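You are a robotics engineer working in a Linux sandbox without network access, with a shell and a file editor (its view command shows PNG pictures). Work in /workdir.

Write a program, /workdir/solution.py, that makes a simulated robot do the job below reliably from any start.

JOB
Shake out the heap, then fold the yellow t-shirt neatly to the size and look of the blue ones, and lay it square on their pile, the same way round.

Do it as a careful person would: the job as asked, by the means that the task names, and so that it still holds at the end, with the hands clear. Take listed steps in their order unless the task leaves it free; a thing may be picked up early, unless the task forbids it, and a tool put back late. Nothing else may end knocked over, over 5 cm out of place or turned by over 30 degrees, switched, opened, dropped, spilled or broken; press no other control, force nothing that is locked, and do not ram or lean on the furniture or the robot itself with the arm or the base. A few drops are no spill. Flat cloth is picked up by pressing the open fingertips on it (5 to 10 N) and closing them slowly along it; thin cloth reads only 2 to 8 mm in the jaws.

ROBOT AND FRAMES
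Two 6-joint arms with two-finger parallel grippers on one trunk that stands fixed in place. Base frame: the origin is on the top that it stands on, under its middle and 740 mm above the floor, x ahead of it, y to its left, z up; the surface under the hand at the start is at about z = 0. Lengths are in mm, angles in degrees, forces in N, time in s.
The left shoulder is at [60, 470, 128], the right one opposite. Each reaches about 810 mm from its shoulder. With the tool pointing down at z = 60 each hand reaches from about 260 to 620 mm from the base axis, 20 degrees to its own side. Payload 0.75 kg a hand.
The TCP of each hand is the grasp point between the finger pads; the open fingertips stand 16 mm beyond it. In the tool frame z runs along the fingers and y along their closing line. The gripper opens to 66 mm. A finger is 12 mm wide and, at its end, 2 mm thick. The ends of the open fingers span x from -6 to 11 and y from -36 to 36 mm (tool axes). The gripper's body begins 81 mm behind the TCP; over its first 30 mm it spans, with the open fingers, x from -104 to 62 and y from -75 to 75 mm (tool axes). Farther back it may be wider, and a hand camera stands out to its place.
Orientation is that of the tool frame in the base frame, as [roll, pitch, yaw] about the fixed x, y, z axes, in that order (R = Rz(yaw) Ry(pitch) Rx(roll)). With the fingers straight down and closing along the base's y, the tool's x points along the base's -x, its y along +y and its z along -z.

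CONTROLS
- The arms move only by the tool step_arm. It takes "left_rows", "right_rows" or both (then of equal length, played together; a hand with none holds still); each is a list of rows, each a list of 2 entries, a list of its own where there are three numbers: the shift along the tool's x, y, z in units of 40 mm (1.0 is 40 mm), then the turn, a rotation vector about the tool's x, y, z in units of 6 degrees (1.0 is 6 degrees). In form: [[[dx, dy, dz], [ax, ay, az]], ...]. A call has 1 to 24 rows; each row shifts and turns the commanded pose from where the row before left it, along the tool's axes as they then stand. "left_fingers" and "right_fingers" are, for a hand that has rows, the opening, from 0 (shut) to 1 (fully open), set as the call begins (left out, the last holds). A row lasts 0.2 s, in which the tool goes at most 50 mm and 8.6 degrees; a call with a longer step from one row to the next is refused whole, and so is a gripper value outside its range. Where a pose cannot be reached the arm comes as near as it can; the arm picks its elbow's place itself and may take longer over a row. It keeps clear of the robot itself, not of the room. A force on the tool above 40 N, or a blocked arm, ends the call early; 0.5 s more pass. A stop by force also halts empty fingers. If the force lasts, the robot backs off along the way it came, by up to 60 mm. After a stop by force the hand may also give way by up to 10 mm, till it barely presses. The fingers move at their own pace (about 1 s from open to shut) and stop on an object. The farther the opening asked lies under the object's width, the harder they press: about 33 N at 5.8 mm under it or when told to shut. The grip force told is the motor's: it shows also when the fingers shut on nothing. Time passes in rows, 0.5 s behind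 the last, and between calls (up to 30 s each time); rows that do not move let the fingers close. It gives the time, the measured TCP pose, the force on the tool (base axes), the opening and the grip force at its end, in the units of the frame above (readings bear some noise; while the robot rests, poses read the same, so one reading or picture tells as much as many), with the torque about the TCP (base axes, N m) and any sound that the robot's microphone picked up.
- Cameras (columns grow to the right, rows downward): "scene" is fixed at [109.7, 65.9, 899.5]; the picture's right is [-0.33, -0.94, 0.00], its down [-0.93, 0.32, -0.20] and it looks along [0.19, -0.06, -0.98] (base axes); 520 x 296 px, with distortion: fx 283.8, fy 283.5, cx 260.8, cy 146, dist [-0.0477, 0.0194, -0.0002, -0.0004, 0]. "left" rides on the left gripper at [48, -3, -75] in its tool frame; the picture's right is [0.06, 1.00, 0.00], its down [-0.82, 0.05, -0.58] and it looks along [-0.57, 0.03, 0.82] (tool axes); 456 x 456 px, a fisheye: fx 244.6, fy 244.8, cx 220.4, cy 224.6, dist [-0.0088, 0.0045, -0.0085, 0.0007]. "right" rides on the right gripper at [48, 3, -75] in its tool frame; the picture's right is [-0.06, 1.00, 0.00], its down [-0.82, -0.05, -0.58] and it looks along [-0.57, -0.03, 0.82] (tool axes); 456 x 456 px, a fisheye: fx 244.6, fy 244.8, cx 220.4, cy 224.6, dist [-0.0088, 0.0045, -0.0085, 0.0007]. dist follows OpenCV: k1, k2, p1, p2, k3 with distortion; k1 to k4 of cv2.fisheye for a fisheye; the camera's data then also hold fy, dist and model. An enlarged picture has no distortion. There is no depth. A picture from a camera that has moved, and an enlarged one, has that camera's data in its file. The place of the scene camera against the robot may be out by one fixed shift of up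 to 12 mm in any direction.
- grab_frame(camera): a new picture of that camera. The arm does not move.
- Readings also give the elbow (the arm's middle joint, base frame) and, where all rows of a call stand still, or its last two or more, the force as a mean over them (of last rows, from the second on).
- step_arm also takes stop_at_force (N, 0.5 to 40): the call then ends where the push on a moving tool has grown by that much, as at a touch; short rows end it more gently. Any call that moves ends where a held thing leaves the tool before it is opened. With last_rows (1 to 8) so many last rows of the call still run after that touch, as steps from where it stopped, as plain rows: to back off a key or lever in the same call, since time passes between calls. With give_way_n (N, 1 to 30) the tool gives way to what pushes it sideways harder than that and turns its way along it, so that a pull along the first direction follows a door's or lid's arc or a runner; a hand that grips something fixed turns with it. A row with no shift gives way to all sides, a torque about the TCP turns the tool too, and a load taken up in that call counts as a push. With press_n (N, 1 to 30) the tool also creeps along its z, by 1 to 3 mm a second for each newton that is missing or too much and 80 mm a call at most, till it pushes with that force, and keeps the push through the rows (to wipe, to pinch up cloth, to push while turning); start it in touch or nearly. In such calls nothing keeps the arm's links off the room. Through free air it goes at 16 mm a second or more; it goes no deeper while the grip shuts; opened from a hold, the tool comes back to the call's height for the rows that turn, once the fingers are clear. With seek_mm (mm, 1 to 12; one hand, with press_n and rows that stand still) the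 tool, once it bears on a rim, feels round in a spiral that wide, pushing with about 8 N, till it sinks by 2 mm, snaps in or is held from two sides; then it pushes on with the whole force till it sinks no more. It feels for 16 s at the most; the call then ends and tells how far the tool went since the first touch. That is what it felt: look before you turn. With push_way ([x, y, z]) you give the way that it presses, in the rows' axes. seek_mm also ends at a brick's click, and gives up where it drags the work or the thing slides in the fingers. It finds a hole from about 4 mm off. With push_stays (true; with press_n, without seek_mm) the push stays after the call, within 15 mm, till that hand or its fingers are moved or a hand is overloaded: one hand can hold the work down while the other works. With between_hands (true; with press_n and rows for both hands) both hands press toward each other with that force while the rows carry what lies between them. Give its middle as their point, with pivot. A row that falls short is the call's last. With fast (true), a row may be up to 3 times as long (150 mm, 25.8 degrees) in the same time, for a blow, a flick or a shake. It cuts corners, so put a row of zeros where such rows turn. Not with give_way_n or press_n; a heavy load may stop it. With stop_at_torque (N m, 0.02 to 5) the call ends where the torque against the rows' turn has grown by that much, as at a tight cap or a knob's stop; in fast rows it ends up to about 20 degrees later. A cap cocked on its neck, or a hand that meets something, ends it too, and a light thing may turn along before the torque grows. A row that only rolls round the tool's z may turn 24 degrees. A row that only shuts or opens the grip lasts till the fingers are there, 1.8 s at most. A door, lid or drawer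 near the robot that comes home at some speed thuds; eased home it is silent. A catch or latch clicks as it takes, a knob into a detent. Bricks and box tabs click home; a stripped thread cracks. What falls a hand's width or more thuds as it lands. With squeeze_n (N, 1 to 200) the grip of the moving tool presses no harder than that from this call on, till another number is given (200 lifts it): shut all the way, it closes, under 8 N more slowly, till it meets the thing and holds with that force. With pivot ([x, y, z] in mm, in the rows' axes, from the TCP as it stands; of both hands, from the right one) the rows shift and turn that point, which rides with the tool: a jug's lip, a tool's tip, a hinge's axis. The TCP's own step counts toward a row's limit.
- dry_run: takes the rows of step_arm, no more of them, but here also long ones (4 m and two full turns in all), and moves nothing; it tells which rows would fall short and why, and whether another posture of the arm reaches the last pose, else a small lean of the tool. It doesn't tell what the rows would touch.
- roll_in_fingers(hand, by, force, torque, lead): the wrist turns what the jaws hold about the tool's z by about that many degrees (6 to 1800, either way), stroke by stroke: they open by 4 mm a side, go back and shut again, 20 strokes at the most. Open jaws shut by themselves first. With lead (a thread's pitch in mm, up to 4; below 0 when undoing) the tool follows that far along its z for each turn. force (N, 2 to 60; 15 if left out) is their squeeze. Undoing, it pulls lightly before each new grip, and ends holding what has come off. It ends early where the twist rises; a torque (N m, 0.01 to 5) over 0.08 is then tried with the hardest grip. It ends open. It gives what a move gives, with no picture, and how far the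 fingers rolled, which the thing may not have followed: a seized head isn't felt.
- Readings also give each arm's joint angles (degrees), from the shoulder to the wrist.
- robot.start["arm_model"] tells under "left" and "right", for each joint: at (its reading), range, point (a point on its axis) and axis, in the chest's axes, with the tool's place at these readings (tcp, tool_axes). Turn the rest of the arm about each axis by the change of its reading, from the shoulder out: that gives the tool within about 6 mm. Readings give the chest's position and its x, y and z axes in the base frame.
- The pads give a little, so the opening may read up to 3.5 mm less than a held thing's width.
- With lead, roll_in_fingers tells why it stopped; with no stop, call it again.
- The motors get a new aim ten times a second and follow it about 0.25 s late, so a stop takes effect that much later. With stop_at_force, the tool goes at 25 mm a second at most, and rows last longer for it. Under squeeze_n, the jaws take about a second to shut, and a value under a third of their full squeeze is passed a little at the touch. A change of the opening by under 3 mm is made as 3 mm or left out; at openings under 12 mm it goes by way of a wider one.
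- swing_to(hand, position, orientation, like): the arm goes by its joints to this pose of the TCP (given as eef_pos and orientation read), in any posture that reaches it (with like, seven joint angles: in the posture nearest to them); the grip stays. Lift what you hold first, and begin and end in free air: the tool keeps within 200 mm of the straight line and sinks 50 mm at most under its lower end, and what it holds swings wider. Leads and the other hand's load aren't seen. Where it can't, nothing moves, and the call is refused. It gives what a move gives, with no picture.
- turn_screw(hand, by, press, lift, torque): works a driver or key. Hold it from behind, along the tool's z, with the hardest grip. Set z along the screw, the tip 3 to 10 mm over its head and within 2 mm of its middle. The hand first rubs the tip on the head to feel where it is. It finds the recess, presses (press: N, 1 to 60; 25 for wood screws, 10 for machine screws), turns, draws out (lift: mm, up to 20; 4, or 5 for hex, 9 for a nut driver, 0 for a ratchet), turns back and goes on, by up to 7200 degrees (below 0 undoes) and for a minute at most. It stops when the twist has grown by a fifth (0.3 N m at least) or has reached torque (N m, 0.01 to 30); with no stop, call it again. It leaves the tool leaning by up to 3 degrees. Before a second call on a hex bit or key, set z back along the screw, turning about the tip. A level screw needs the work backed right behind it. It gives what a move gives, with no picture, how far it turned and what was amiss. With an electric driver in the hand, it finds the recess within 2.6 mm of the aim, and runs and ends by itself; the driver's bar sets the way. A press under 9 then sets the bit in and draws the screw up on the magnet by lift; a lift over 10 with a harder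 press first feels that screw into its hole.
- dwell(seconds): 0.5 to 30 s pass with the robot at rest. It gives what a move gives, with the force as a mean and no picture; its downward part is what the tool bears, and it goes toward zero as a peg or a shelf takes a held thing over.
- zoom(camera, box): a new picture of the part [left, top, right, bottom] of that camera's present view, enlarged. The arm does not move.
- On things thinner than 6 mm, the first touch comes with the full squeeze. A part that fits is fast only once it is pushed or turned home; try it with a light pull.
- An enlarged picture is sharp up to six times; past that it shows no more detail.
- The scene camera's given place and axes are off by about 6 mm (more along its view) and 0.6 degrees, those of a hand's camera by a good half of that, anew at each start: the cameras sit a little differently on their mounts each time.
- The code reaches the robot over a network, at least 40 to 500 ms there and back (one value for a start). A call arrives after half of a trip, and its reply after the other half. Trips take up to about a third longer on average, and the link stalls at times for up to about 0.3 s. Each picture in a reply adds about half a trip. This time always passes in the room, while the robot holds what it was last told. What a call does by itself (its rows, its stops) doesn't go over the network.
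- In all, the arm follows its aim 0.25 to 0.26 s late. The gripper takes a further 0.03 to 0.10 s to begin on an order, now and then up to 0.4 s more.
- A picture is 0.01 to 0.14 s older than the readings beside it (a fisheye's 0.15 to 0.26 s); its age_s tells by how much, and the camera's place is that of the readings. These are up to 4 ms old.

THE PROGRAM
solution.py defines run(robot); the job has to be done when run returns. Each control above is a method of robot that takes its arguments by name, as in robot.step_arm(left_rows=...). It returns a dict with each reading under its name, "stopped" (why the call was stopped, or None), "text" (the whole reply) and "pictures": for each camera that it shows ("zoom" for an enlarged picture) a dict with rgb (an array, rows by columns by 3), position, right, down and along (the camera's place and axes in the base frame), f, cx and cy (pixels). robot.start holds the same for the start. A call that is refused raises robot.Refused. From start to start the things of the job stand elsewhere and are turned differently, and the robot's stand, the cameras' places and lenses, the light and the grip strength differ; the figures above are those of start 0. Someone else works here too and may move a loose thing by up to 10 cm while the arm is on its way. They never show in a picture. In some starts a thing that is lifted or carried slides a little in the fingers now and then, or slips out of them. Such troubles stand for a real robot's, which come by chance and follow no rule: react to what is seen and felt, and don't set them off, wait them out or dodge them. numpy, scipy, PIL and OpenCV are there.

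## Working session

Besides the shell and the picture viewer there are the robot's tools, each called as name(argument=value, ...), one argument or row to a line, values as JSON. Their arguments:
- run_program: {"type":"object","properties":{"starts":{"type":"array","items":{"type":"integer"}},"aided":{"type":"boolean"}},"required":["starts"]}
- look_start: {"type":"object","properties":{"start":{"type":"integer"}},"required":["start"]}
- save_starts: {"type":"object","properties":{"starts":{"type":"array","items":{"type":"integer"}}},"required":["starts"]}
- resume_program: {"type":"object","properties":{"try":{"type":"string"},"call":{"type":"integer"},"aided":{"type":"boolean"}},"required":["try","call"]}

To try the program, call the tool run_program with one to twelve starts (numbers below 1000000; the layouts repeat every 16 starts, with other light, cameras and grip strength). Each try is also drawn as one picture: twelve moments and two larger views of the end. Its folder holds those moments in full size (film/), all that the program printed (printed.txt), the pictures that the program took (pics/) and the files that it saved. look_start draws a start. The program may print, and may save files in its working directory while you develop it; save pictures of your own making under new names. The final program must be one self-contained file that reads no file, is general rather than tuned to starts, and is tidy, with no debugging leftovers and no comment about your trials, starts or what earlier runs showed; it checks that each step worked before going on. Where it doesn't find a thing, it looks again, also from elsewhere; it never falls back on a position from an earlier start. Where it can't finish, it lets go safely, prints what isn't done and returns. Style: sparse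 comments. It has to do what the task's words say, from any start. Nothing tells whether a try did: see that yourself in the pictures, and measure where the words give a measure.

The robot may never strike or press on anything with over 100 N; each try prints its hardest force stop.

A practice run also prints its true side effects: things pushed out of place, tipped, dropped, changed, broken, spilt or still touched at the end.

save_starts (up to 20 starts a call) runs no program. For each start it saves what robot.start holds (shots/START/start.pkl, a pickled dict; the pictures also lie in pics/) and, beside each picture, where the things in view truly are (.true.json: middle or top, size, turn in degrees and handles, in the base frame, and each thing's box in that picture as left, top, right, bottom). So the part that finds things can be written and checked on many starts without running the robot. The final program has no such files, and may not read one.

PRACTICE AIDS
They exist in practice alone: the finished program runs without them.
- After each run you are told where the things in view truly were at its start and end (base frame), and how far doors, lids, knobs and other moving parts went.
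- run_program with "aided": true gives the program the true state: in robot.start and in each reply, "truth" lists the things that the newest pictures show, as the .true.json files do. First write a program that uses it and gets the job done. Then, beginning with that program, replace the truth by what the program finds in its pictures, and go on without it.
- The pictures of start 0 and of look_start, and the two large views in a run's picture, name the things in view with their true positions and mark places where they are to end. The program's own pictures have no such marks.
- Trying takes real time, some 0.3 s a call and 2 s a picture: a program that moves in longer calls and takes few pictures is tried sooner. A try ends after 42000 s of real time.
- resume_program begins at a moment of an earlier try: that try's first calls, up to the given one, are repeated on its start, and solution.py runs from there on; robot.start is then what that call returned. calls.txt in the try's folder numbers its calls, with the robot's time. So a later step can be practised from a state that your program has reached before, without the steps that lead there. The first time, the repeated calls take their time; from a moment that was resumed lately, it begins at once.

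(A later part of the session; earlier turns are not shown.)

```bash
cd /workdir && cat src/d_tpile.py src/e_hands.py src/e_open.py
```

```text
# ---------------------------------------------------------------- the pile's shape

PILE_LENGTH, PILE_WIDTH, PILE_HEIGHT = 229.0, 189.0, 42.0
PILE_AREA = (60, 560, -640, 80)
# Half of a folded blue shirt's outline as (ahead of its middle, to the side); the collar is at the back.
PILE_HALF = np.array([(-98, 0), (-102, 28), (-114, 48), (-100, 64), (-94, 82), (-70, 89), (95, 86), (108, 72),
                      (111, 0)], float)
PILE_OUTLINE = np.vstack([PILE_HALF, PILE_HALF[::-1] * (1, -1)])
# The ways in which the pile can be pushed, against its heading, and how far from its middle the fingers then touch it.
PUSH_REACH = {0: 104.0, 90: 93.0, 180: 111.0, 270: 93.0}
RUN_UP = 60.0


class Pile:
    """Where the pile lies; it heads from its collar to its fold."""

    def __init__(self, x, y, angle):
        self.middle, self.angle = np.array([x, y]), angle
        self.ahead, self.side = along(angle), along(angle + 90)
        self.fit = self.share_seen = 0.0

    def place(self, points):
        return self.middle + np.asarray(points, float) @ np.array([self.ahead, self.side])

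    def locate(self, places):
        return (np.asarray(places, float) - self.middle) @ np.array([self.ahead, self.side]).T

    def silhouette(self, view, top):
        layers = [view.shown_at(self.place(PILE_OUTLINE), height) for height in (6, top / 2, top - 8)]
        return paint(layers, view.seen.shape, view.origin, CELL)

    def pushed(self, way, length, turn):
        return Pile(*self.middle + length * along(self.angle + way + turn / 2), self.angle + turn)


def fit_pile(view, mask, top, angles):
    """The pile whose silhouette covers the mask best; its fit is 0 where too little of it shows."""
    if mask.sum() * CELL ** 2 < 6000:
        return Pile(0, 0, 0)
    x, y = view.places[mask].mean(0)

    def score(values):
        return overlap(Pile(*values).silhouette(view, top) & view.seen, mask)

    rough = [climb(score, (x, y, angle), (20, 20, 12), 60) for angle in angles]
    fit, values = climb(score, max(rough, key=lambda r: r[0] + 0.03 * along(r[1][2])[0])[1], (4, 4, 3), 120)
    pile = Pile(*values[:2], wrap(values[2]))
    pile.fit, pile.share_seen = fit, view.seen[pile.silhouette(view, top)].mean()
    return pile


# ---------------------------------------------------------------- handling cloth

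OPENING = 0.6
PRESS, LIGHT_PRESS = 6.0, 3.0
HOVER = 34.0
MAST_CLEARANCE = 165.0


def can_reach(hand, place):
    return 205 < distance(place, SHOULDER[hand]) < 700 and np.linalg.norm(place) > 115 and 60 < place[0] < 490


def grip_yaw(hand, place, wanted):
    """The yaw nearest to the wanted one at which both fingertips lie level and the hand clears the mast."""
    out = float(bearing(hand, place))
    if not np.linalg.norm(reaching_leans(hand, [*place, 8.0])) < 4:
        return out
    if np.linalg.norm(place) < MAST_CLEARANCE:
        wanted = heading(place) + wrap(wanted - heading(place), 180)
        return out + np.clip(wrap(wanted - out), -150, 150)
    return out + wrap(wanted - out, 180)


class Grip:
    """Where the open fingertips come down, how the hand stands, and how it sweeps and presses while closing."""

    def __init__(self, place, yaw, lean, sweep, push):
        self.place, self.yaw, self.lean, self.sweep, self.push = place, yaw, lean, sweep, push


def ridge(hand, place, way):
    """A grip that pinches up a ridge of cloth, along the way if the hand can turn so."""
    return Grip(place, grip_yaw(hand, place, way), np.zeros(2), np.zeros(2), PRESS)


def scoop(hand, edge, inward, yaw, lean, opening=OPENING):
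    """A grip on all layers at an edge: the outer finger comes down beside them and sweeps in beneath."""
    half = 33 * opening
    place = edge + inward * (half - 14)
    outward = along(yaw) * np.sign(along(yaw) @ along(bearing(hand, place)))
    leans = lean + np.outer(np.arange(55), outward)
    lacking = np.linalg.norm(reaching_leans(hand, [(*place, 14)] * len(leans), leans) - leans, axis=1)
    return Grip(place, free_yaw(hand, place, yaw), leans[np.argmax(lacking < 0.5)], inward * half, LIGHT_PRESS)


def register(seen_by_hand, scene, cloth, place):
    """The shift that, with a slight turn, lays the hand's view on the scene camera's, and how well they then agree."""
    span = 20
    weight = np.exp(-np.sum((seen_by_hand.places - place) ** 2, axis=-1) / (2 * 65.0 ** 2)) * seen_by_hand.seen
    patch = (np.where(seen_by_hand.yellow(), 1, -1) * weight).astype("f4")
    cells = np.moveaxis(np.indices(np.add(patch.shape, 2 * span)), 0, -1) - span
    shifts = CELL * cells[:2 * span + 1, :2 * span + 1]
    matches = []
    for turn in range(-9, 10):
        axes = np.array([along(turn), along(turn + 90)])
        known = scene.at(np.where(cloth, 1, -1) * scene.seen, place + (seen_by_hand.origin + CELL * cells - place) @ axes)
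        shared = cv2.matchTemplate(known, patch, cv2.TM_CCORR)
        possible = cv2.matchTemplate(np.abs(known), np.abs(patch), cv2.TM_CCORR)
        score = shared - 0.9 * possible - 0.06 * np.sum(shifts ** 2, axis=-1) - 0.5 * turn ** 2
        best = np.unravel_index(score.argmax(), score.shape)
        matches.append((score[best], shifts[best] @ axes, shared[best] / (possible[best] + 1)))
    return max(matches, key=lambda match: match[0])[1:]


def has_moved(before, after):
    """Whether a mask now covers much that lay well outside it."""
    return np.count_nonzero(after & (ndimage.distance_transform_edt(~before) * CELL > 10)) * CELL ** 2 > 1200


class Handler:
    """Looks at the shirt, pinches it and lets it go."""

    def __init__(self, robot):
        self.robot = robot
        self.arms = Arms(robot)
        self.scene = self.cloth = None
        self.whole = robot.grab_frame(camera="scene")["pictures"]["scene"]
        for hand in HANDS:
            self.arms.offset[hand][2] = 3.0

    def scene_view(self, area=WORK_AREA, height=4.0):
        """The top view from an enlarged scene picture of the area."""
        u, v, _ = project(self.whole, [(x, y, height) for x in area[:2] for y in area[2:]])
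        rows, columns = self.whole["rgb"].shape[:2]
        box = np.clip([u.min(), v.min(), u.max(), v.max()], 0, [columns, rows] * 2).astype(int).tolist()
        return TopView(self.robot.zoom(camera="scene", box=box)["pictures"]["zoom"], area, height)

    def hand_view(self, hand, area, height):
        picture = dict(self.robot.grab_frame(camera=hand)["pictures"][hand])
        picture["position"] = np.asarray(picture["position"]) - self.arms.offset[hand]
        tcp, turn = self.arms.pose(hand)
        return view_past_fingers(picture, tcp - self.arms.offset[hand], turn, area, height)

    def wide_view(self, hand, place, area, height):
        """The scene camera's top view, completed by what a hand sees from high above a place."""
        self.arms.move({hand: [(*place, 300)]}, {hand: 0.0}, leans=UPRIGHT, rest=2)
        extra = self.hand_view(hand, area, height)
        self.arms.park([hand])
        view = self.scene_view(area, height)
        view.rgb[~view.seen] = extra.rgb[~view.seen]
        view.seen |= extra.seen
        return view

    def look(self, height=4.0):
        """Find the yellow shirt; gives the places that it covers."""
        self.scene = self.scene_view(height=height)
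        for place in ((250, 250), (420, 300)):
            if self.scene.yellow().sum() * CELL ** 2 < 9000 and self.arms.width("left") > 12:
                self.scene = self.wide_view("left", place, WORK_AREA, height)
        self.cloth = self.scene.yellow()
        if self.cloth.sum() * CELL ** 2 < 6000:
            raise Setback("the yellow shirt is not in sight")
        return self.scene.places[self.cloth]

    def complete(self, outlines):
        """Take the shirt to lie within these outlines wherever the scene camera cannot see."""
        self.cloth |= paint(outlines, self.cloth.shape, self.scene.origin, CELL) & ~self.scene.seen
        self.scene.seen[:] = True
        return self.scene.places[self.cloth]

    def inside(self, place, depth=17.0):
        """The place that lies so deep in the cloth from its outline nearest to the given place."""
        points = self.scene.places[self.cloth]
        edge = points[np.linalg.norm(points - place, axis=1).argmin()]
        return edge + depth * unit(points[np.linalg.norm(points - edge, axis=1) < 45].mean(0) - edge)

    def edge_along(self, start, way):
        """Where a line from a place in the cloth first leaves it."""
        steps = np.arange(300.0)
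        return start + way * steps[np.argmin(self.scene.at(self.cloth, start + np.outer(steps, way)) > 0.5)]

    def sight(self, hand, place, height):
        """Correct the hand's offset by what its camera sees around the place."""
        view = self.hand_view(hand, around(place, 130), height)
        shift, agreement = register(view, self.scene, self.cloth, place)
        log("sight", hand, place.round(), shift, round(agreement, 3), self.arms.offset[hand].round(1), view=view)
        if agreement < 0.9 or np.linalg.norm(shift) > 14:
            if has_moved(self.cloth, self.scene_view(height=self.scene.height).yellow()):
                raise Miss("the shirt has been moved")
        if agreement > 0.85:
            self.arms.offset[hand][:2] -= shift

    def pinch(self, grips, opening=OPENING, floor=0.0, height=0.0, travel=100.0):
        """Take hold of cloth of some height on a firm floor, each hand with its grip."""
        arms, ways = self.arms, {}
        for hand, grip in grips.items():
            beyond = grip.place + 20 * along(grip.yaw)
            x, y, z = arms.tip(hand)
            ways[hand] = [(x, y, max(z, floor + travel - 30)), (*beyond, floor + travel),
                          (*beyond, floor + height + HOVER)]
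        arms.move(ways, {h: grip.yaw for h, grip in grips.items()}, opening, rest=1,
                  leans={h: grip.lean for h, grip in grips.items()})
        for hand, grip in grips.items():
            self.sight(hand, grip.place, floor + height + 4)
        aims = {h: grip.place + arms.lag(h)[:2] for h, grip in grips.items()}
        arms.move({h: [(*aim, floor + height + 24), (*aim, floor + height / 4 + 9)] for h, aim in aims.items()}, pace=25)
        for push in sorted({grip.push for grip in grips.values()}):
            sweeps = {h: grip.sweep for h, grip in grips.items() if grip.push == push}
            self.press(sweeps, push)
            for hand in sweeps:
                if push == PRESS and not floor:
                    arms.offset[hand][2] += np.clip(arms.tip(hand)[2], -8, 8) / 2
            self.close(sweeps, push)
        self.check_hold(grips, Miss)

    def press(self, hands, push):
        arms = self.arms
        for rows in (4, 3, 3, 4):
            before = {h: arms.tip(h)[2] for h in hands}
            arms.stay(hands, rows, press_n=push)
            if all(arms.readings[h + "_force"][2] > push + 2 or before[h] - arms.tip(h)[2] < 2 for h in hands):
                return

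    def close(self, sweeps, push):
        arms = self.arms
        try:
            arms.play({h: [(arms.command[h][0] + np.r_[sweep * part, 0], arms.command[h][1])
                           for part in (0.3, 0.6, 0.85, 1, 1)] for h, sweep in sweeps.items()}, 0.0, press_n=push)
        except Setback:
            arms.stay(sweeps, 4, 0.0)

    def holds(self, hand):
        return 0.6 < self.arms.width(hand) < 14

    def check_hold(self, hands, trouble=Setback):
        for hand in hands:
            if not self.holds(hand):
                raise trouble(f"the {hand} hand holds no cloth")

    def release(self, sweeps, opening):
        """Let go and brush the held edge flat."""
        self.check_hold(sweeps)
        self.arms.stay(sweeps, 2, opening)
        tips = {h: self.arms.tip(h, True) + (*sweep, 2) for h, sweep in sweeps.items()}
        self.arms.move({h: [tip, tip + (*np.multiply(sweeps[h], 0.3), 45)] for h, tip in tips.items()}, pace=30)

    def let_go(self, hands=HANDS):
        """Set down on the table whatever the hands hold, open them and draw them back."""
        arms = self.arms
        for _ in range(4):
            try:
                tips = {h: arms.tip(h) for h in hands if self.holds(h)}
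                if any(tip[2] > 90 or tip[0] > 490 for tip in tips.values()):
                    arms.park([h for h in hands if h not in tips])
                    shift = (290, 60) - np.mean(list(tips.values()), axis=0)[:2]
                    arms.move({h: [(*tip[:2] + shift, z) for z in (max(tip[2], 200), 70)] for h, tip in tips.items()})
                arms.stay(hands, 2, OPENING)
                return arms.park(hands)
            except Setback as trouble:
                print("While letting go:", trouble)

    def persist(self, step, hands=HANDS):
        """Carry out a step, anew where its grip misses."""
        for _ in range(3):
            try:
                return step()
            except Miss as miss:
                print("Gripping again:", miss)
                self.let_go(hands)
        raise Setback("the grip missed three times")


# ---------------------------------------------------------------- opening the shirt out

# Points of the shirt's outline, each with the way that the outline faces there.
SHOULDER_SEAM = ((138, 49), (0.5, -0.87))
MID_SLEEVE = ((190, 80), (0.55, -0.83))
HEM_TIP = (HEM_CORNER, (0.71, 0.71))
# The lines by which the shirt is held: along its side, and along a side's fold.
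SIDE_LINE = np.array([(130, 64), (145, 425)], float)
FOLD_LINE = np.array([(93, 45), (87, 411)], float)
BRUSH = (-22, 0)


class Opener(Handler):
    """Shakes the heap out and lays the shirt face down, collar to the left, its near side folded in."""

    hem_line = -200.0

    def open_out(self):
        lays_in_a_row = 0
        for _ in range(12):
            lie = self.lie()
            flat = lie.fit > 0.935 and self.far_side_is_flat(lie)
            face_up = self.shows_print(lie)
            log("lie", lie.values.round(), round(lie.fit, 3), flat, face_up, view=self.scene, marks=lie.parts()); self.robot.tell()
            if flat and not face_up and np.abs(lie.beyond_fold(FOLD_LINE * (-lie.far, 1))).max() < 14:
                return lie
            grips = self.side_grips(lie) if lie.fit > 0.78 and lays_in_a_row < 4 else None
            try:
                if flat and face_up:
                    self.lay_by_fold(lie)
                elif grips:
                    self.lay_by_side(grips, shake=lie.fit < 0.935)
                else:
                    self.shake_out(lie)
                lays_in_a_row = lays_in_a_row + 1 if grips else 0
            except Setback as trouble:
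                print("Looking again:", trouble); log("SETBACK", trouble)
                self.let_go()
        raise Setback("the shirt does not lie open")

    def lie(self):
        self.look()
        lie = fit_lie(self.scene, self.cloth)
        if lie.fit > 0.85:
            self.complete(lie.parts())
        return lie

    def shows_print(self, lie):
        near = np.linalg.norm(self.scene.places - lie.place(PRINT), axis=-1) < 65
        return np.count_nonzero(self.scene.red() & self.cloth & near) * CELL ** 2 > 60

    @staticmethod
    def far_side_is_flat(lie):
        points = np.array([(-40, 10), (-40, 437), SLEEVE_TIP, HEM_CORNER]) * (lie.far, 1)
        return lie.down[1] < -0.9 and lie.beyond_fold(points).max() < 8

    def find(self, lie, feature, sign):
        """Where to pinch a feature on one side of the shirt, or None where it does not lie free."""
        point, outward = np.multiply(feature, (sign, 1))
        place = lie.place(point)
        outward = unit(lie.place(point + outward) - place)
        steps = self.scene.places[self.cloth] - place
        steps = steps[np.linalg.norm(steps, axis=1) < 70]
        if not len(steps) or not lie.is_clear(point):
            return None
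        step = steps[(steps @ outward - (steps @ along(heading(outward) + 90)) ** 2 / 70).argmax()]
        return self.inside(place + step) if np.linalg.norm(step) < 58 else None

    def side_grips(self, lie):
        """A shoulder for the left hand and the hem's corner below it for the right, or None."""
        for sign in sorted((1, -1), key=lambda s: -lie.place(SIDE_LINE * (s, 1))[:, 0].sum()):
            grips = {"left": self.find(lie, SHOULDER_SEAM, sign), "right": self.find(lie, HEM_TIP, sign)}
            if all(place is not None and can_reach(h, place) for h, place in grips.items()):
                arm_lines = [np.linspace(SHOULDER[h][:2], grips[h], 20) for h in HANDS]
                if np.linalg.norm(arm_lines[0][:, None] - arm_lines[1], axis=-1).min() > 200:
                    return grips
        return None

    def protrusion(self):
        """The tip of what sticks out farthest from the bulk of the cloth, within the left hand's reach."""
        bulk = ndimage.distance_transform_edt(self.cloth) * CELL
        out = ndimage.distance_transform_edt(bulk < min(45, 0.8 * bulk.max()))[self.cloth]
        for tip in self.scene.places[self.cloth][np.argsort(-out)][::10]:
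            if can_reach("left", tip):
                return self.inside(tip)
        raise Setback("the shirt lies out of reach")

    def shake_out(self, lie):
        """Hang the shirt from a sleeve, then from there and its farthest corner, and lay it down."""
        sleeves = [self.find(lie, MID_SLEEVE, sign) for sign in (1, -1)] if lie.fit > 0.78 else []
        sleeves = [place for place in sleeves if place is not None and can_reach("left", place)]
        self.trail(max(sleeves, key=lambda place: place[0]) if sleeves else self.protrusion())
        span = self.persist(self.take_far_end, ["right"])
        if span:
            slant = np.clip((span - 400) * 1.4, 0, 130)
            self.spread({"left": (110 + slant, np.sqrt(span ** 2 - slant ** 2) - 120), "right": (110, -120)},
                        {"left": -60.0, "right": 70.0}, True, dict.fromkeys(HANDS, BRUSH))
        else:
            self.let_go()

    def trail(self, place, floor=0.0):
        """Hang the shirt from one place, shake it and draw it out straight; the left hand keeps hold."""
        arms = self.arms
        centre = self.scene.places[self.cloth].mean(0)
        self.pinch({"left": ridge("left", place, heading(place - centre))}, floor=floor, travel=140)
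        arms.move({"left": [(*place, floor + 130), (230, -60, 420), (190, -115, 540)]}, {"left": -78.0})
        arms.shake(["left"], (130, 40, -25))
        arms.move({"left": [(260, 70, 380), (330, 260, 170), (390, 390, 70), (425, 470, 35)]}, {"left": -20.0})
        self.check_hold(["left"])

    def take_far_end(self):
        """Pinch the trailed shirt's free end; gives the span between the hands, or 0 where it is still bunched."""
        points, held = self.look(), self.arms.tip("left")[:2]
        end = self.inside(points[np.linalg.norm(points - held, axis=1).argmax()])
        log("rope", end.round(), round(distance(held, end)), view=self.scene, marks=[end]); self.robot.tell()
        if distance(held, end) < 370 or not can_reach("right", end):
            return 0
        self.pinch({"right": ridge("right", end, heading(held - end))})
        return min(distance(held, end), 505)

    def lay_by_side(self, places, shake):
        """Lay the shirt out flat by a shoulder and the hem's corner below it."""
        way = heading(places["right"] - places["left"])
        self.lay_by({h: ridge(h, place, way) for h, place in places.items()}, SIDE_LINE, 262, shake)

    def lay_by_fold(self, lie):
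        """Turn the shirt face down by its far fold line, so that the side beyond it falls onto the back."""
        top, hem = lie.place(FOLD_LINE * (lie.far, 1))
        out, down = lie.across * lie.far, lie.down
        hem = self.edge_along(self.edge_along(hem, out) - out * (HEM_CORNER[0] - FOLD_LINE[1, 0]), down)
        self.lay_by({"left": ridge("left", self.edge_along(top + 25 * down, -down) + 17 * down, heading(down)),
                     "right": scoop("right", hem, -down, heading(out), -8 * down)}, FOLD_LINE, 238, False)

    def lay_by(self, grips, line, middle, shake):
        """Hold the shirt by a line from shoulder to hem and lay it out with its middle at that distance ahead."""
        top, hem = (grips[h].place + grips[h].sweep for h in HANDS)
        log("lay", top.round(), hem.round(), round(distance(top, hem)), view=self.scene, marks=[top, hem])
        self.pinch(grips)
        span = np.clip(distance(top, hem) - distance(*line), 0, 12) + line[1, 1] - line[0, 1] - 4
        end = self.hem_line + HEM_CORNER[1] - line[1, 1]
        ends = {"left": np.array([middle - line[0, 0], end + span]), "right": np.array([middle - line[1, 0], end])}
        turn = wrap(heading(ends["right"] - ends["left"]) - heading(hem - top))
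        self.spread(ends, {h: self.arms.yaw[h] + turn for h in HANDS}, shake,
                    {h: (0, -24) if grip.sweep.any() else BRUSH for h, grip in grips.items()})

    def spread(self, ends, yaws, shake, sweeps):
        """Hang the shirt between the hands, beyond the table's edge, and draw it back over the edge to the ends."""
        arms = self.arms
        rise, near = (ends["right"][0] - ends["left"][0]) / 2, (ends["right"][0] + ends["left"][0]) / 2

        def way(*stations):
            return {h: [(x + (ends[h][0] - near) * (1 - up), ends[h][1], z + sign * rise * up)
                        for x, z, up in stations] for h, sign in SIDES.items()}

        lift = way((440, 300, 0.7), (490, 430, 1))
        arms.move({h: [arms.tip(h) + (0, 0, 70)] + lift[h] for h in HANDS}, yaws)
        if shake:
            arms.shake(HANDS, (-120, 0, -20))
        self.check_hold(HANDS)
        arms.move(way((600, 380, 1), (610, 270, 1), (540, 170, 0.7), (near + 190, 75, 0.2), (near + 60, 25, 0),
                      (near, 11, 0)))
        self.release(sweeps, 0.35)
        arms.park()
```

```bash
cd /workdir && cat src/f_fold.py src/g_stack.py src/h_job.py; echo ------; cat dev/devlog.py dev/xc.py dev/x15.py
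```

```text
# ---------------------------------------------------------------- folding

# With its shoulders held at this height, the strip's hem trails this far behind them.
LIFT, TRAIL = 240.0, 236.0
HEM_GOAL = np.array([255.0, -10.0])


def mirrored(v, normal):
    return v - 2 * (v @ normal) * normal


class Folder(Opener):
    """Folds the face-down shirt into a packet that lies face up."""

    def fold_far_side(self):
        """Turn the far sleeve and side onto the back; gives the outline that the strip should have."""
        arms, lie = self.arms, self.open_out()
        out, down = lie.across * lie.far, lie.down
        line = lie.place(FOLD_LINE * (lie.far, 1))
        normal = along(heading(line[1] - line[0]) + 90)

        cuff, sleeve = 0.79 * down - 0.61 * out, 0.61 * down + 0.79 * out
        tip = self.inside(lie.place(SLEEVE_TIP * (lie.far, 1)), 0)
        edges = {"left": self.edge_along(tip - 35 * sleeve + 25 * cuff, -cuff),
                 "right": self.edge_along(lie.place((lie.far * 100, 416)), out)}
        inward = {"left": cuff, "right": -out}
        grips = {h: scoop(h, edges[h], inward[h], heading(inward[h]) + 90 * sign, 8 * inward[h]) for h, sign in SIDES.items()}
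        self.pinch(grips)

        ways = {}
        for hand, slack in (("left", 20), ("right", 14)):
            start, held = arms.tip(hand)[:2], grips[hand].place + grips[hand].sweep
            across = 2 * (held - line[0]) @ normal - slack
            ways[hand] = [(*start + (held - normal * across - start) * k, 16 + 0.425 * across * z)
                          for k, z in ((0.1, 0.5), (0.35, 1), (0.62, 1), (0.87, 0.52), (1, 0))]
        arms.move(ways, {"left": arms.yaw["left"] - 104, "right": arms.yaw["right"]}, pace=36,
                  leans={h: 8 * mirrored(inward[h], normal) for h in HANDS})
        self.release({h: -28 * mirrored(inward[h], normal) for h in HANDS}, 0.35)
        arms.park()
        body = lie.parts()[0]
        return clip_polygon(body, (body - line[0]) @ normal)

    def strip(self, outline):
        self.look()
        strip = Band(self.complete([outline]), np.array([0.0, -1.0]))
        log("strip", round(strip.length()), [round(strip.width(t)) for t in (70, 220, 400)], round(strip.bulge(), 1), view=self.scene); self.robot.tell()
        if strip.length() < 415 or strip.bulge() > 14 or any(abs(strip.width(d) - 182) > 21 for d in (70, 220, 400)):
            raise Setback("the sides are not folded neatly")
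        return strip

    def fold_in_half(self, outline):
        """Lift the strip by its shoulders, draw its hem clear of the pile and lay the shoulders on the hem."""
        arms, strip = self.arms, self.strip(outline)
        down, out = strip.way, along(heading(strip.way) + 90)
        edges = dict(zip(HANDS, strip.sides(42, 12)[::-1]))
        inward = {h: along(heading(down) - 60 * sign) for h, sign in SIDES.items()}
        self.pinch({h: scoop(h, edges[h], inward[h], heading(out) - 60 * sign, 10 * inward[h])
                    for h, sign in SIDES.items()}, height=5)
        snap(self, HANDS, "shoulder")
        start = np.mean([arms.tip(h)[:2] for h in HANDS], axis=0)
        apart = distance(arms.tip("left"), arms.tip("right"))

        def both(stations):
            return {h: [(*place + out * sign * apart / 2, z) for place, z in stations] for h, sign in SIDES.items()}

        top = np.maximum(start, HEM_GOAL - TRAIL * down)
        arms.move(both([(start + (top - start) * k, z) for k, z in ((0.1, 60), (0.5, 150), (1, LIFT))]),
                  dict.fromkeys(HANDS, heading(out)), leans={h: -16 * sign * out for h, sign in SIDES.items()}, pace=30)
        self.check_hold(HANDS)

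        points, hem = self.look(), top + TRAIL * down
        for _ in range(2):
            depth = np.percentile(points @ down, 99.7)
            corner = np.percentile(points[points @ down > depth - 45] @ out, 99)
            seen = depth * down + (corner - strip.width(400) / 2 + 2) * out
            if distance(seen, top + TRAIL * down) < 60:
                hem, down = seen, unit(down + unit(seen - top))
                out = along(heading(down) + 90)
        log("dragged", hem.round(), top.round(), round(heading(down)), round(apart), view=self.scene, marks=[hem]); self.robot.tell()
        inward = {h: along(heading(-down) + 60 * sign) for h, sign in SIDES.items()}
        arc = ((190, 215), (140, 170), (90, 120), (56, 68), (42, 36), (38, 22))
        arms.move(both([(hem - down * k, z) for k, z in arc]), {h: heading(out) + 60 * sign for h, sign in SIDES.items()},
                  leans={h: 20 * inward[h] for h in HANDS}, pace=30)
        self.release({h: -26 * inward[h] for h in HANDS}, 0.35)
        arms.move({h: [arms.tip(h, True) + (0, 70 * sign, 50)] for h, sign in SIDES.items()})
        arms.park()

    def packet(self):
        packet = Band(self.look(14), np.array([0.0, 1.0]))
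        length = packet.length()
        log("half", round(length), [round(packet.width(t)) for t in (70, length - 40)], round(packet.bulge(), 1), round(heading(packet.way)), view=self.scene); self.robot.tell()
        if abs(length - 226) > 25 or any(abs(packet.width(d) - 184) > 25 for d in (70, length - 40)):
            raise Setback("the shirt is not folded in half neatly")
        return packet


# ---------------------------------------------------------------- stacking

SPLAY, TILT = 18.0, 12.0
PACKET_TOP = PILE_HEIGHT + 16


def room_fault(pile):
    """How far the pile is from leaving room for the open shirt."""
    outline = pile.place(PILE_OUTLINE)
    excess = (outline[:, 1].max() + 228, 2 * (outline[:, 0].max() - 455),
              2 * (118 - np.linalg.norm(outline - SHOULDER["right"][:2], axis=1).min()))
    return np.linalg.norm(np.maximum(excess, 0)) / 30


def reach_fault(pile, corners):
    """How far the pile is from where both hands reach over it, clear of the mast and of the packet's corners."""
    far, near = pile.place((120, 75)), pile.place((-90, 75))
    excess = (distance(far, SHOULDER["left"]) - 665, distance(near, SHOULDER["left"]) - 630, 175 - near[0],
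              0.65 * (PILE_WIDTH / 2 + 57 - pile.locate(corners)[:, 1].min()), pile.middle[0] - 325,
              2 * (abs(pile.angle - 8) - 15))
    return np.linalg.norm(np.maximum(excess, 0)) / 24


def place_fault(pile, home):
    return np.linalg.norm([*pile.middle - home.middle, 2.2 * wrap(pile.angle - home.angle)]) / 27


def best_push(pile, fault):
    """The way, length and turn of the push along an arc that leaves the least fault."""
    starts = {way: pile.place(-(reach + RUN_UP) * along(way)) for way, reach in PUSH_REACH.items()}
    pushes = [(way, length, length * bend) for way, start in starts.items()
              if distance(start, SHOULDER["right"]) > 165 and np.linalg.norm(start) > 130
              for length in range(12, 330, 6) for bend in np.linspace(-0.22, 0.22, 17)]
    return min(pushes, key=lambda push: fault(pile.pushed(*push)) + push[1] / 500 + abs(push[2]) / 500)


class Stacker(Folder):
    """Slides the pile to where both hands reach it, lays the packet on it and slides it back."""

    home = pile = None

    def find_pile(self, covered=False):
        def fit(view):
            if covered:
                pile = fit_pile(view, view.blue() | view.yellow(), PILE_HEIGHT + 22, self.pile.angle + np.r_[-40, 0, 40])
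            else:
                pile = fit_pile(view, view.blue(), PILE_HEIGHT, range(0, 360, 45))
            log("pile", pile.middle.round(), round(pile.angle), round(pile.fit, 3), round(pile.share_seen, 2), self.robot.blues(), view=view, marks=[pile.place(PILE_OUTLINE)])
            return pile

        pile = fit(self.scene_view(PILE_AREA, 34.0))
        for place in ((370, -380), (400, -250)):
            if pile.fit < 0.8 or pile.share_seen < 0.6:
                pile = fit(self.wide_view("right", place, PILE_AREA, 34.0))
        if pile.fit < 0.7:
            raise Setback("the pile of blue shirts is not in sight")
        self.pile = pile
        return pile

    def push_pile(self, pile, way, length, turn):
        """Slide the pile along an arc with the right hand's open fingertips against its lowest shirt."""
        arms = self.arms
        touch = np.radians(turn) / length * 86 ** 2 * along(way - 90) - PUSH_REACH[way] * along(way)
        track = [pile.pushed(way, length * k, turn * k).place(touch) for k in np.linspace(0, 1, 7)]
        first, last = along(pile.angle + way), along(pile.angle + way + turn)
        start = track[0] - RUN_UP * first
        yaw = free_yaw("right", track[3], heading(-first - last)) - turn / 2
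        log("push", way, length, round(turn))
        arms.move({"right": [(*start, 140), (*start, 100)]}, {"right": yaw}, 1.0, leans={"right": first * 28})
        self.check_pile(pile)
        arms.move({"right": [(*start, 8)]}, pace=30, rest=2)
        arms.move({"right": [(*place, 6) for place in (track[0] - 25 * first, *track[1:])]}, {"right": yaw + turn},
                  leans={"right": last * 28}, pace=17)
        arms.move({"right": [(*track[-1] - 18 * last, 10), (*track[-1] - 34 * last, 140)]})
        arms.park()

    def check_pile(self, pile):
        view = self.scene_view(PILE_AREA, 34.0)
        if has_moved(ndimage.binary_dilation(pile.silhouette(view, PILE_HEIGHT), iterations=7), view.blue()):
            raise Miss("the pile has been moved")

    def shift_pile(self, fault, covered=False):
        """Push the pile until its fault is small; gives its pose."""
        for _ in range(6):
            pile = self.find_pile(covered)
            if fault(pile) < 1:
                return pile
            first = self.home is None
            self.home = self.home or pile
            try:
                self.push_pile(pile, *best_push(pile, fault))
            except Setback as trouble:
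                print("Pushing again:", trouble); log("SETBACK", trouble)
                if first and isinstance(trouble, Miss):
                    self.home = None
                self.let_go()
        raise Setback("the pile cannot be slid into place")

    def return_pile(self, covered):
        if self.home:
            self.shift_pile(lambda pile: place_fault(pile, self.home), covered)
            self.home = None

    def stack(self):
        """Lay the packet on the pile; gives the pile's pose."""
        packet = self.packet()
        corners = packet.sides(40) - 40 * packet.way
        pile = self.shift_pile(lambda p: reach_fault(p, corners))
        self.carry(self.packet(), pile)
        return pile

    def carry(self, packet, pile):
        """Lift the packet by its collar end, set its fold on the pile's far end and lay it back over the pile."""
        arms, inward, length = self.arms, packet.way, packet.length()
        first, across = heading(inward), along(heading(inward) + 90)
        last, middle = first + wrap(pile.angle - first), packet.middle(length / 2)

        def leans(angle):
            return {h: along(angle - 90 * sign) * SPLAY + along(angle) * TILT for h, sign in SIDES.items()}

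        half = packet.width(60) / 2 - 19
        edges = {h: self.edge_along(packet.middle(70) + across * sign * half, -inward) for h, sign in SIDES.items()}
        self.pinch({h: scoop(h, edges[h], inward, first - 90, leans(first)[h], 0.73) for h in HANDS}, 0.73, height=10)
        snap(self, HANDS, "collar")
        held = {h: (arms.tip(h)[:2] - middle) @ np.array([inward, across]).T for h in HANDS}
        hang = length / 2 - np.mean([place[0] for place in held.values()]) + 8

        def both(stations):
            return {h: [(*place + held[h] @ np.array([along(angle), along(angle + 90)]), z)
                        for place, angle, z in stations] for h in HANDS}

        high = PILE_HEIGHT + hang + 36
        start, above = middle + 45 * inward, pile.place((hang + 8, 0))
        arms.move(both([(middle + k * inward, first, z) for k, z in ((5, 60), (25, 0.7 * hang), (45, high))]), pace=36)
        arms.move(both([(start + (above - start) * k, first + (last - first) * k, high) for k in np.linspace(0.2, 1, 5)]),
                  dict.fromkeys(HANDS, last - 90), leans=leans(last), pace=36, rest=3)
        self.check_hold(HANDS)
        self.check_pile(pile); self.robot.tell()
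        arms.move(both([(pile.place((hang * k, 0)), last, PILE_HEIGHT + 8 + hang * z)
                        for k, z in ((1.03, 0.97), (0.8, 0.92), (0.56, 0.78), (0.29, 0.52), (0.1, 0.22))]), pace=26)
        self.robot.tell()
        ends = both([(pile.middle, last, PILE_HEIGHT + 12)])
        arms.move({h: [ends[h][0] + arms.lag(h)] for h in HANDS}, pace=20)
        log("ends", {h: (arms.tip(h) - ends[h][0]).round() for h in HANDS}, {h: held[h].round() for h in HANDS}, round(hang))
        self.release(dict.fromkeys(HANDS, -28 * pile.ahead), 0.45)
        arms.move({h: [arms.tip(h, True) + (40, 90 * sign, 60)] for h, sign in SIDES.items()})
        arms.park()


# ---------------------------------------------------------------- the job

ROUNDS = 1


class Job(Stacker):
    def misfit(self, pile):
        """The largest distance of an edge of the laid shirt from the pile's, and how far anything sticks out."""
        shirt = Band(self.look(PACKET_TOP), pile.ahead)
        depths = pile.locate(shirt.points)[:, 0]
        sides = np.array([pile.locate(shirt.sides(depth))[:, 1] for depth in (70, shirt.length() - 30)])
        errors = np.r_[(sides - np.array([-1, 1]) * (PILE_WIDTH / 2 - 3)).ravel(), depths.min() + 114, depths.max() - 112]
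        log("laid", errors.round(), round(shirt.bulge(), 1), round(wrap(heading(shirt.way) - pile.angle), 1), self.robot.blues(), view=self.scene, marks=[pile.place(PILE_OUTLINE)]); self.robot.tell()
        return np.abs(errors).max(), shirt.bulge()

    def attempt(self):
        pile = self.shift_pile(room_fault)
        self.hem_line = max(pile.place(PILE_OUTLINE)[:, 1].max() + 30, -235)
        outline = self.persist(self.fold_far_side)
        self.persist(lambda: self.fold_in_half(outline))
        pile = self.persist(self.stack)
        self.misfit(pile)
        self.return_pile(True)

    def do(self):
        self.arms.park()
        for _ in range(ROUNDS):
            try:
                return self.attempt()
            except Setback as trouble:
                print("Starting over:", trouble); log("SETBACK", trouble)
                self.let_go()
------
import os,time,pickle
_LOG=open('log.txt','a'); _N=[0]; _REC=[]
START=int(os.getcwd().split('start')[-1])
def log(*a,view=None,marks=()):
    if view is not None:
        _N[0]+=1; im=view.rgb[...,::-1].copy(); im[~view.seen]//=3; k=2 if im.shape[0]<200 else 1
        im=cv2.resize(im,None,fx=k,fy=k)
        for m in marks:
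            q=((np.atleast_2d(m)[:,:2]-view.origin)/CELL*k)[:,::-1].round().astype(int)
            if len(q)==1: cv2.circle(im,tuple(q[0].tolist()),3,(255,0,0),-1)
            else: cv2.polylines(im,[q],True,(255,0,0),1)
        cv2.imwrite(f'v{_N[0]:02d}_{a[0]}.png',im[::-1,::-1]); a=(f'<v{_N[0]:02d}>',)+a
    _LOG.write(' '.join(str(x) for x in a)+'\n'); _LOG.flush()
class Spy:
    def __init__(s,robot):
        s.robot=robot; s.start=robot.start; s.Refused=robot.Refused; s.n=0; s.truth=robot.start.get('truth'); s.t0=time.time(); s.last=dict(robot.start)
    def __getattr__(s,name):
        f=getattr(s.robot,name)
        def call(**k):
            t=time.time(); r=f(**k); s.n+=1
            if r.get('truth'): s.truth=r['truth']
            if name=='step_arm':
                s.last=r; hs=[h for h in HANDS if h+'_rows' in k]
                o=f"  [{s.n} t={r['time_s']} +{time.time()-t:.0f}] {len(k[hs[0]+'_rows'])}r {'P' if 'press_n' in k else ''}{'F' if k.get('fast') else ''}"
                for h in hs: o+=f" {h[0].upper()}{np.round(r[h+'_eef_pos']).astype(int)} F{np.round(r[h+'_force']).astype(int)} w{r[h+'_grip_width']} g{r.get(h+'_grip_force')}"
                log(o, r['stopped'] or '')
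            elif r.get('pictures'):
                _REC.append(dict(n=s.n,name=name,k=k,pic=next(iter(r['pictures'].values())),truth=r.get('truth'),v=_N[0],read={a:b for a,b in s.last.items() if 'eef' in a or 'orient' in a}))
                pickle.dump(_REC,open('rec.pkl','wb'))
            return r
        return call
    def blues(s): return [(np.round(t['centre']).tolist(),t['yaw']-90) for t in s.truth or [] if 'blue' in t['name']]
    def yellow(s):
        return next((t for t in s.truth or [] if 'yellow' in t['name']),None)
    def tell(s):
        t=s.yellow()
        if t: log('    truth',{k:np.array(t[k]).astype(int if k!='lies_open' else float).tolist() for k in ('own_corners','neck','lies_open','top_z','corners') if k in t})
def snap(H,hands,tag):
    for h in hands:
        p=H.robot.grab_frame(camera=h)['pictures'][h]; _N[0]+=1; cv2.imwrite(f'v{_N[0]:02d}_grip_{tag}.png',p['rgb'][100:400,70:370,::-1])
MOCK='mock' in os.getcwd()
def begin(robot,offsets):
    H=Job(Spy(robot))
    for h,o in zip(HANDS,offsets): H.arms.offset[h]=np.array(o,float)
    return H
def run(robot):
    Job(Spy(robot)).do()
```

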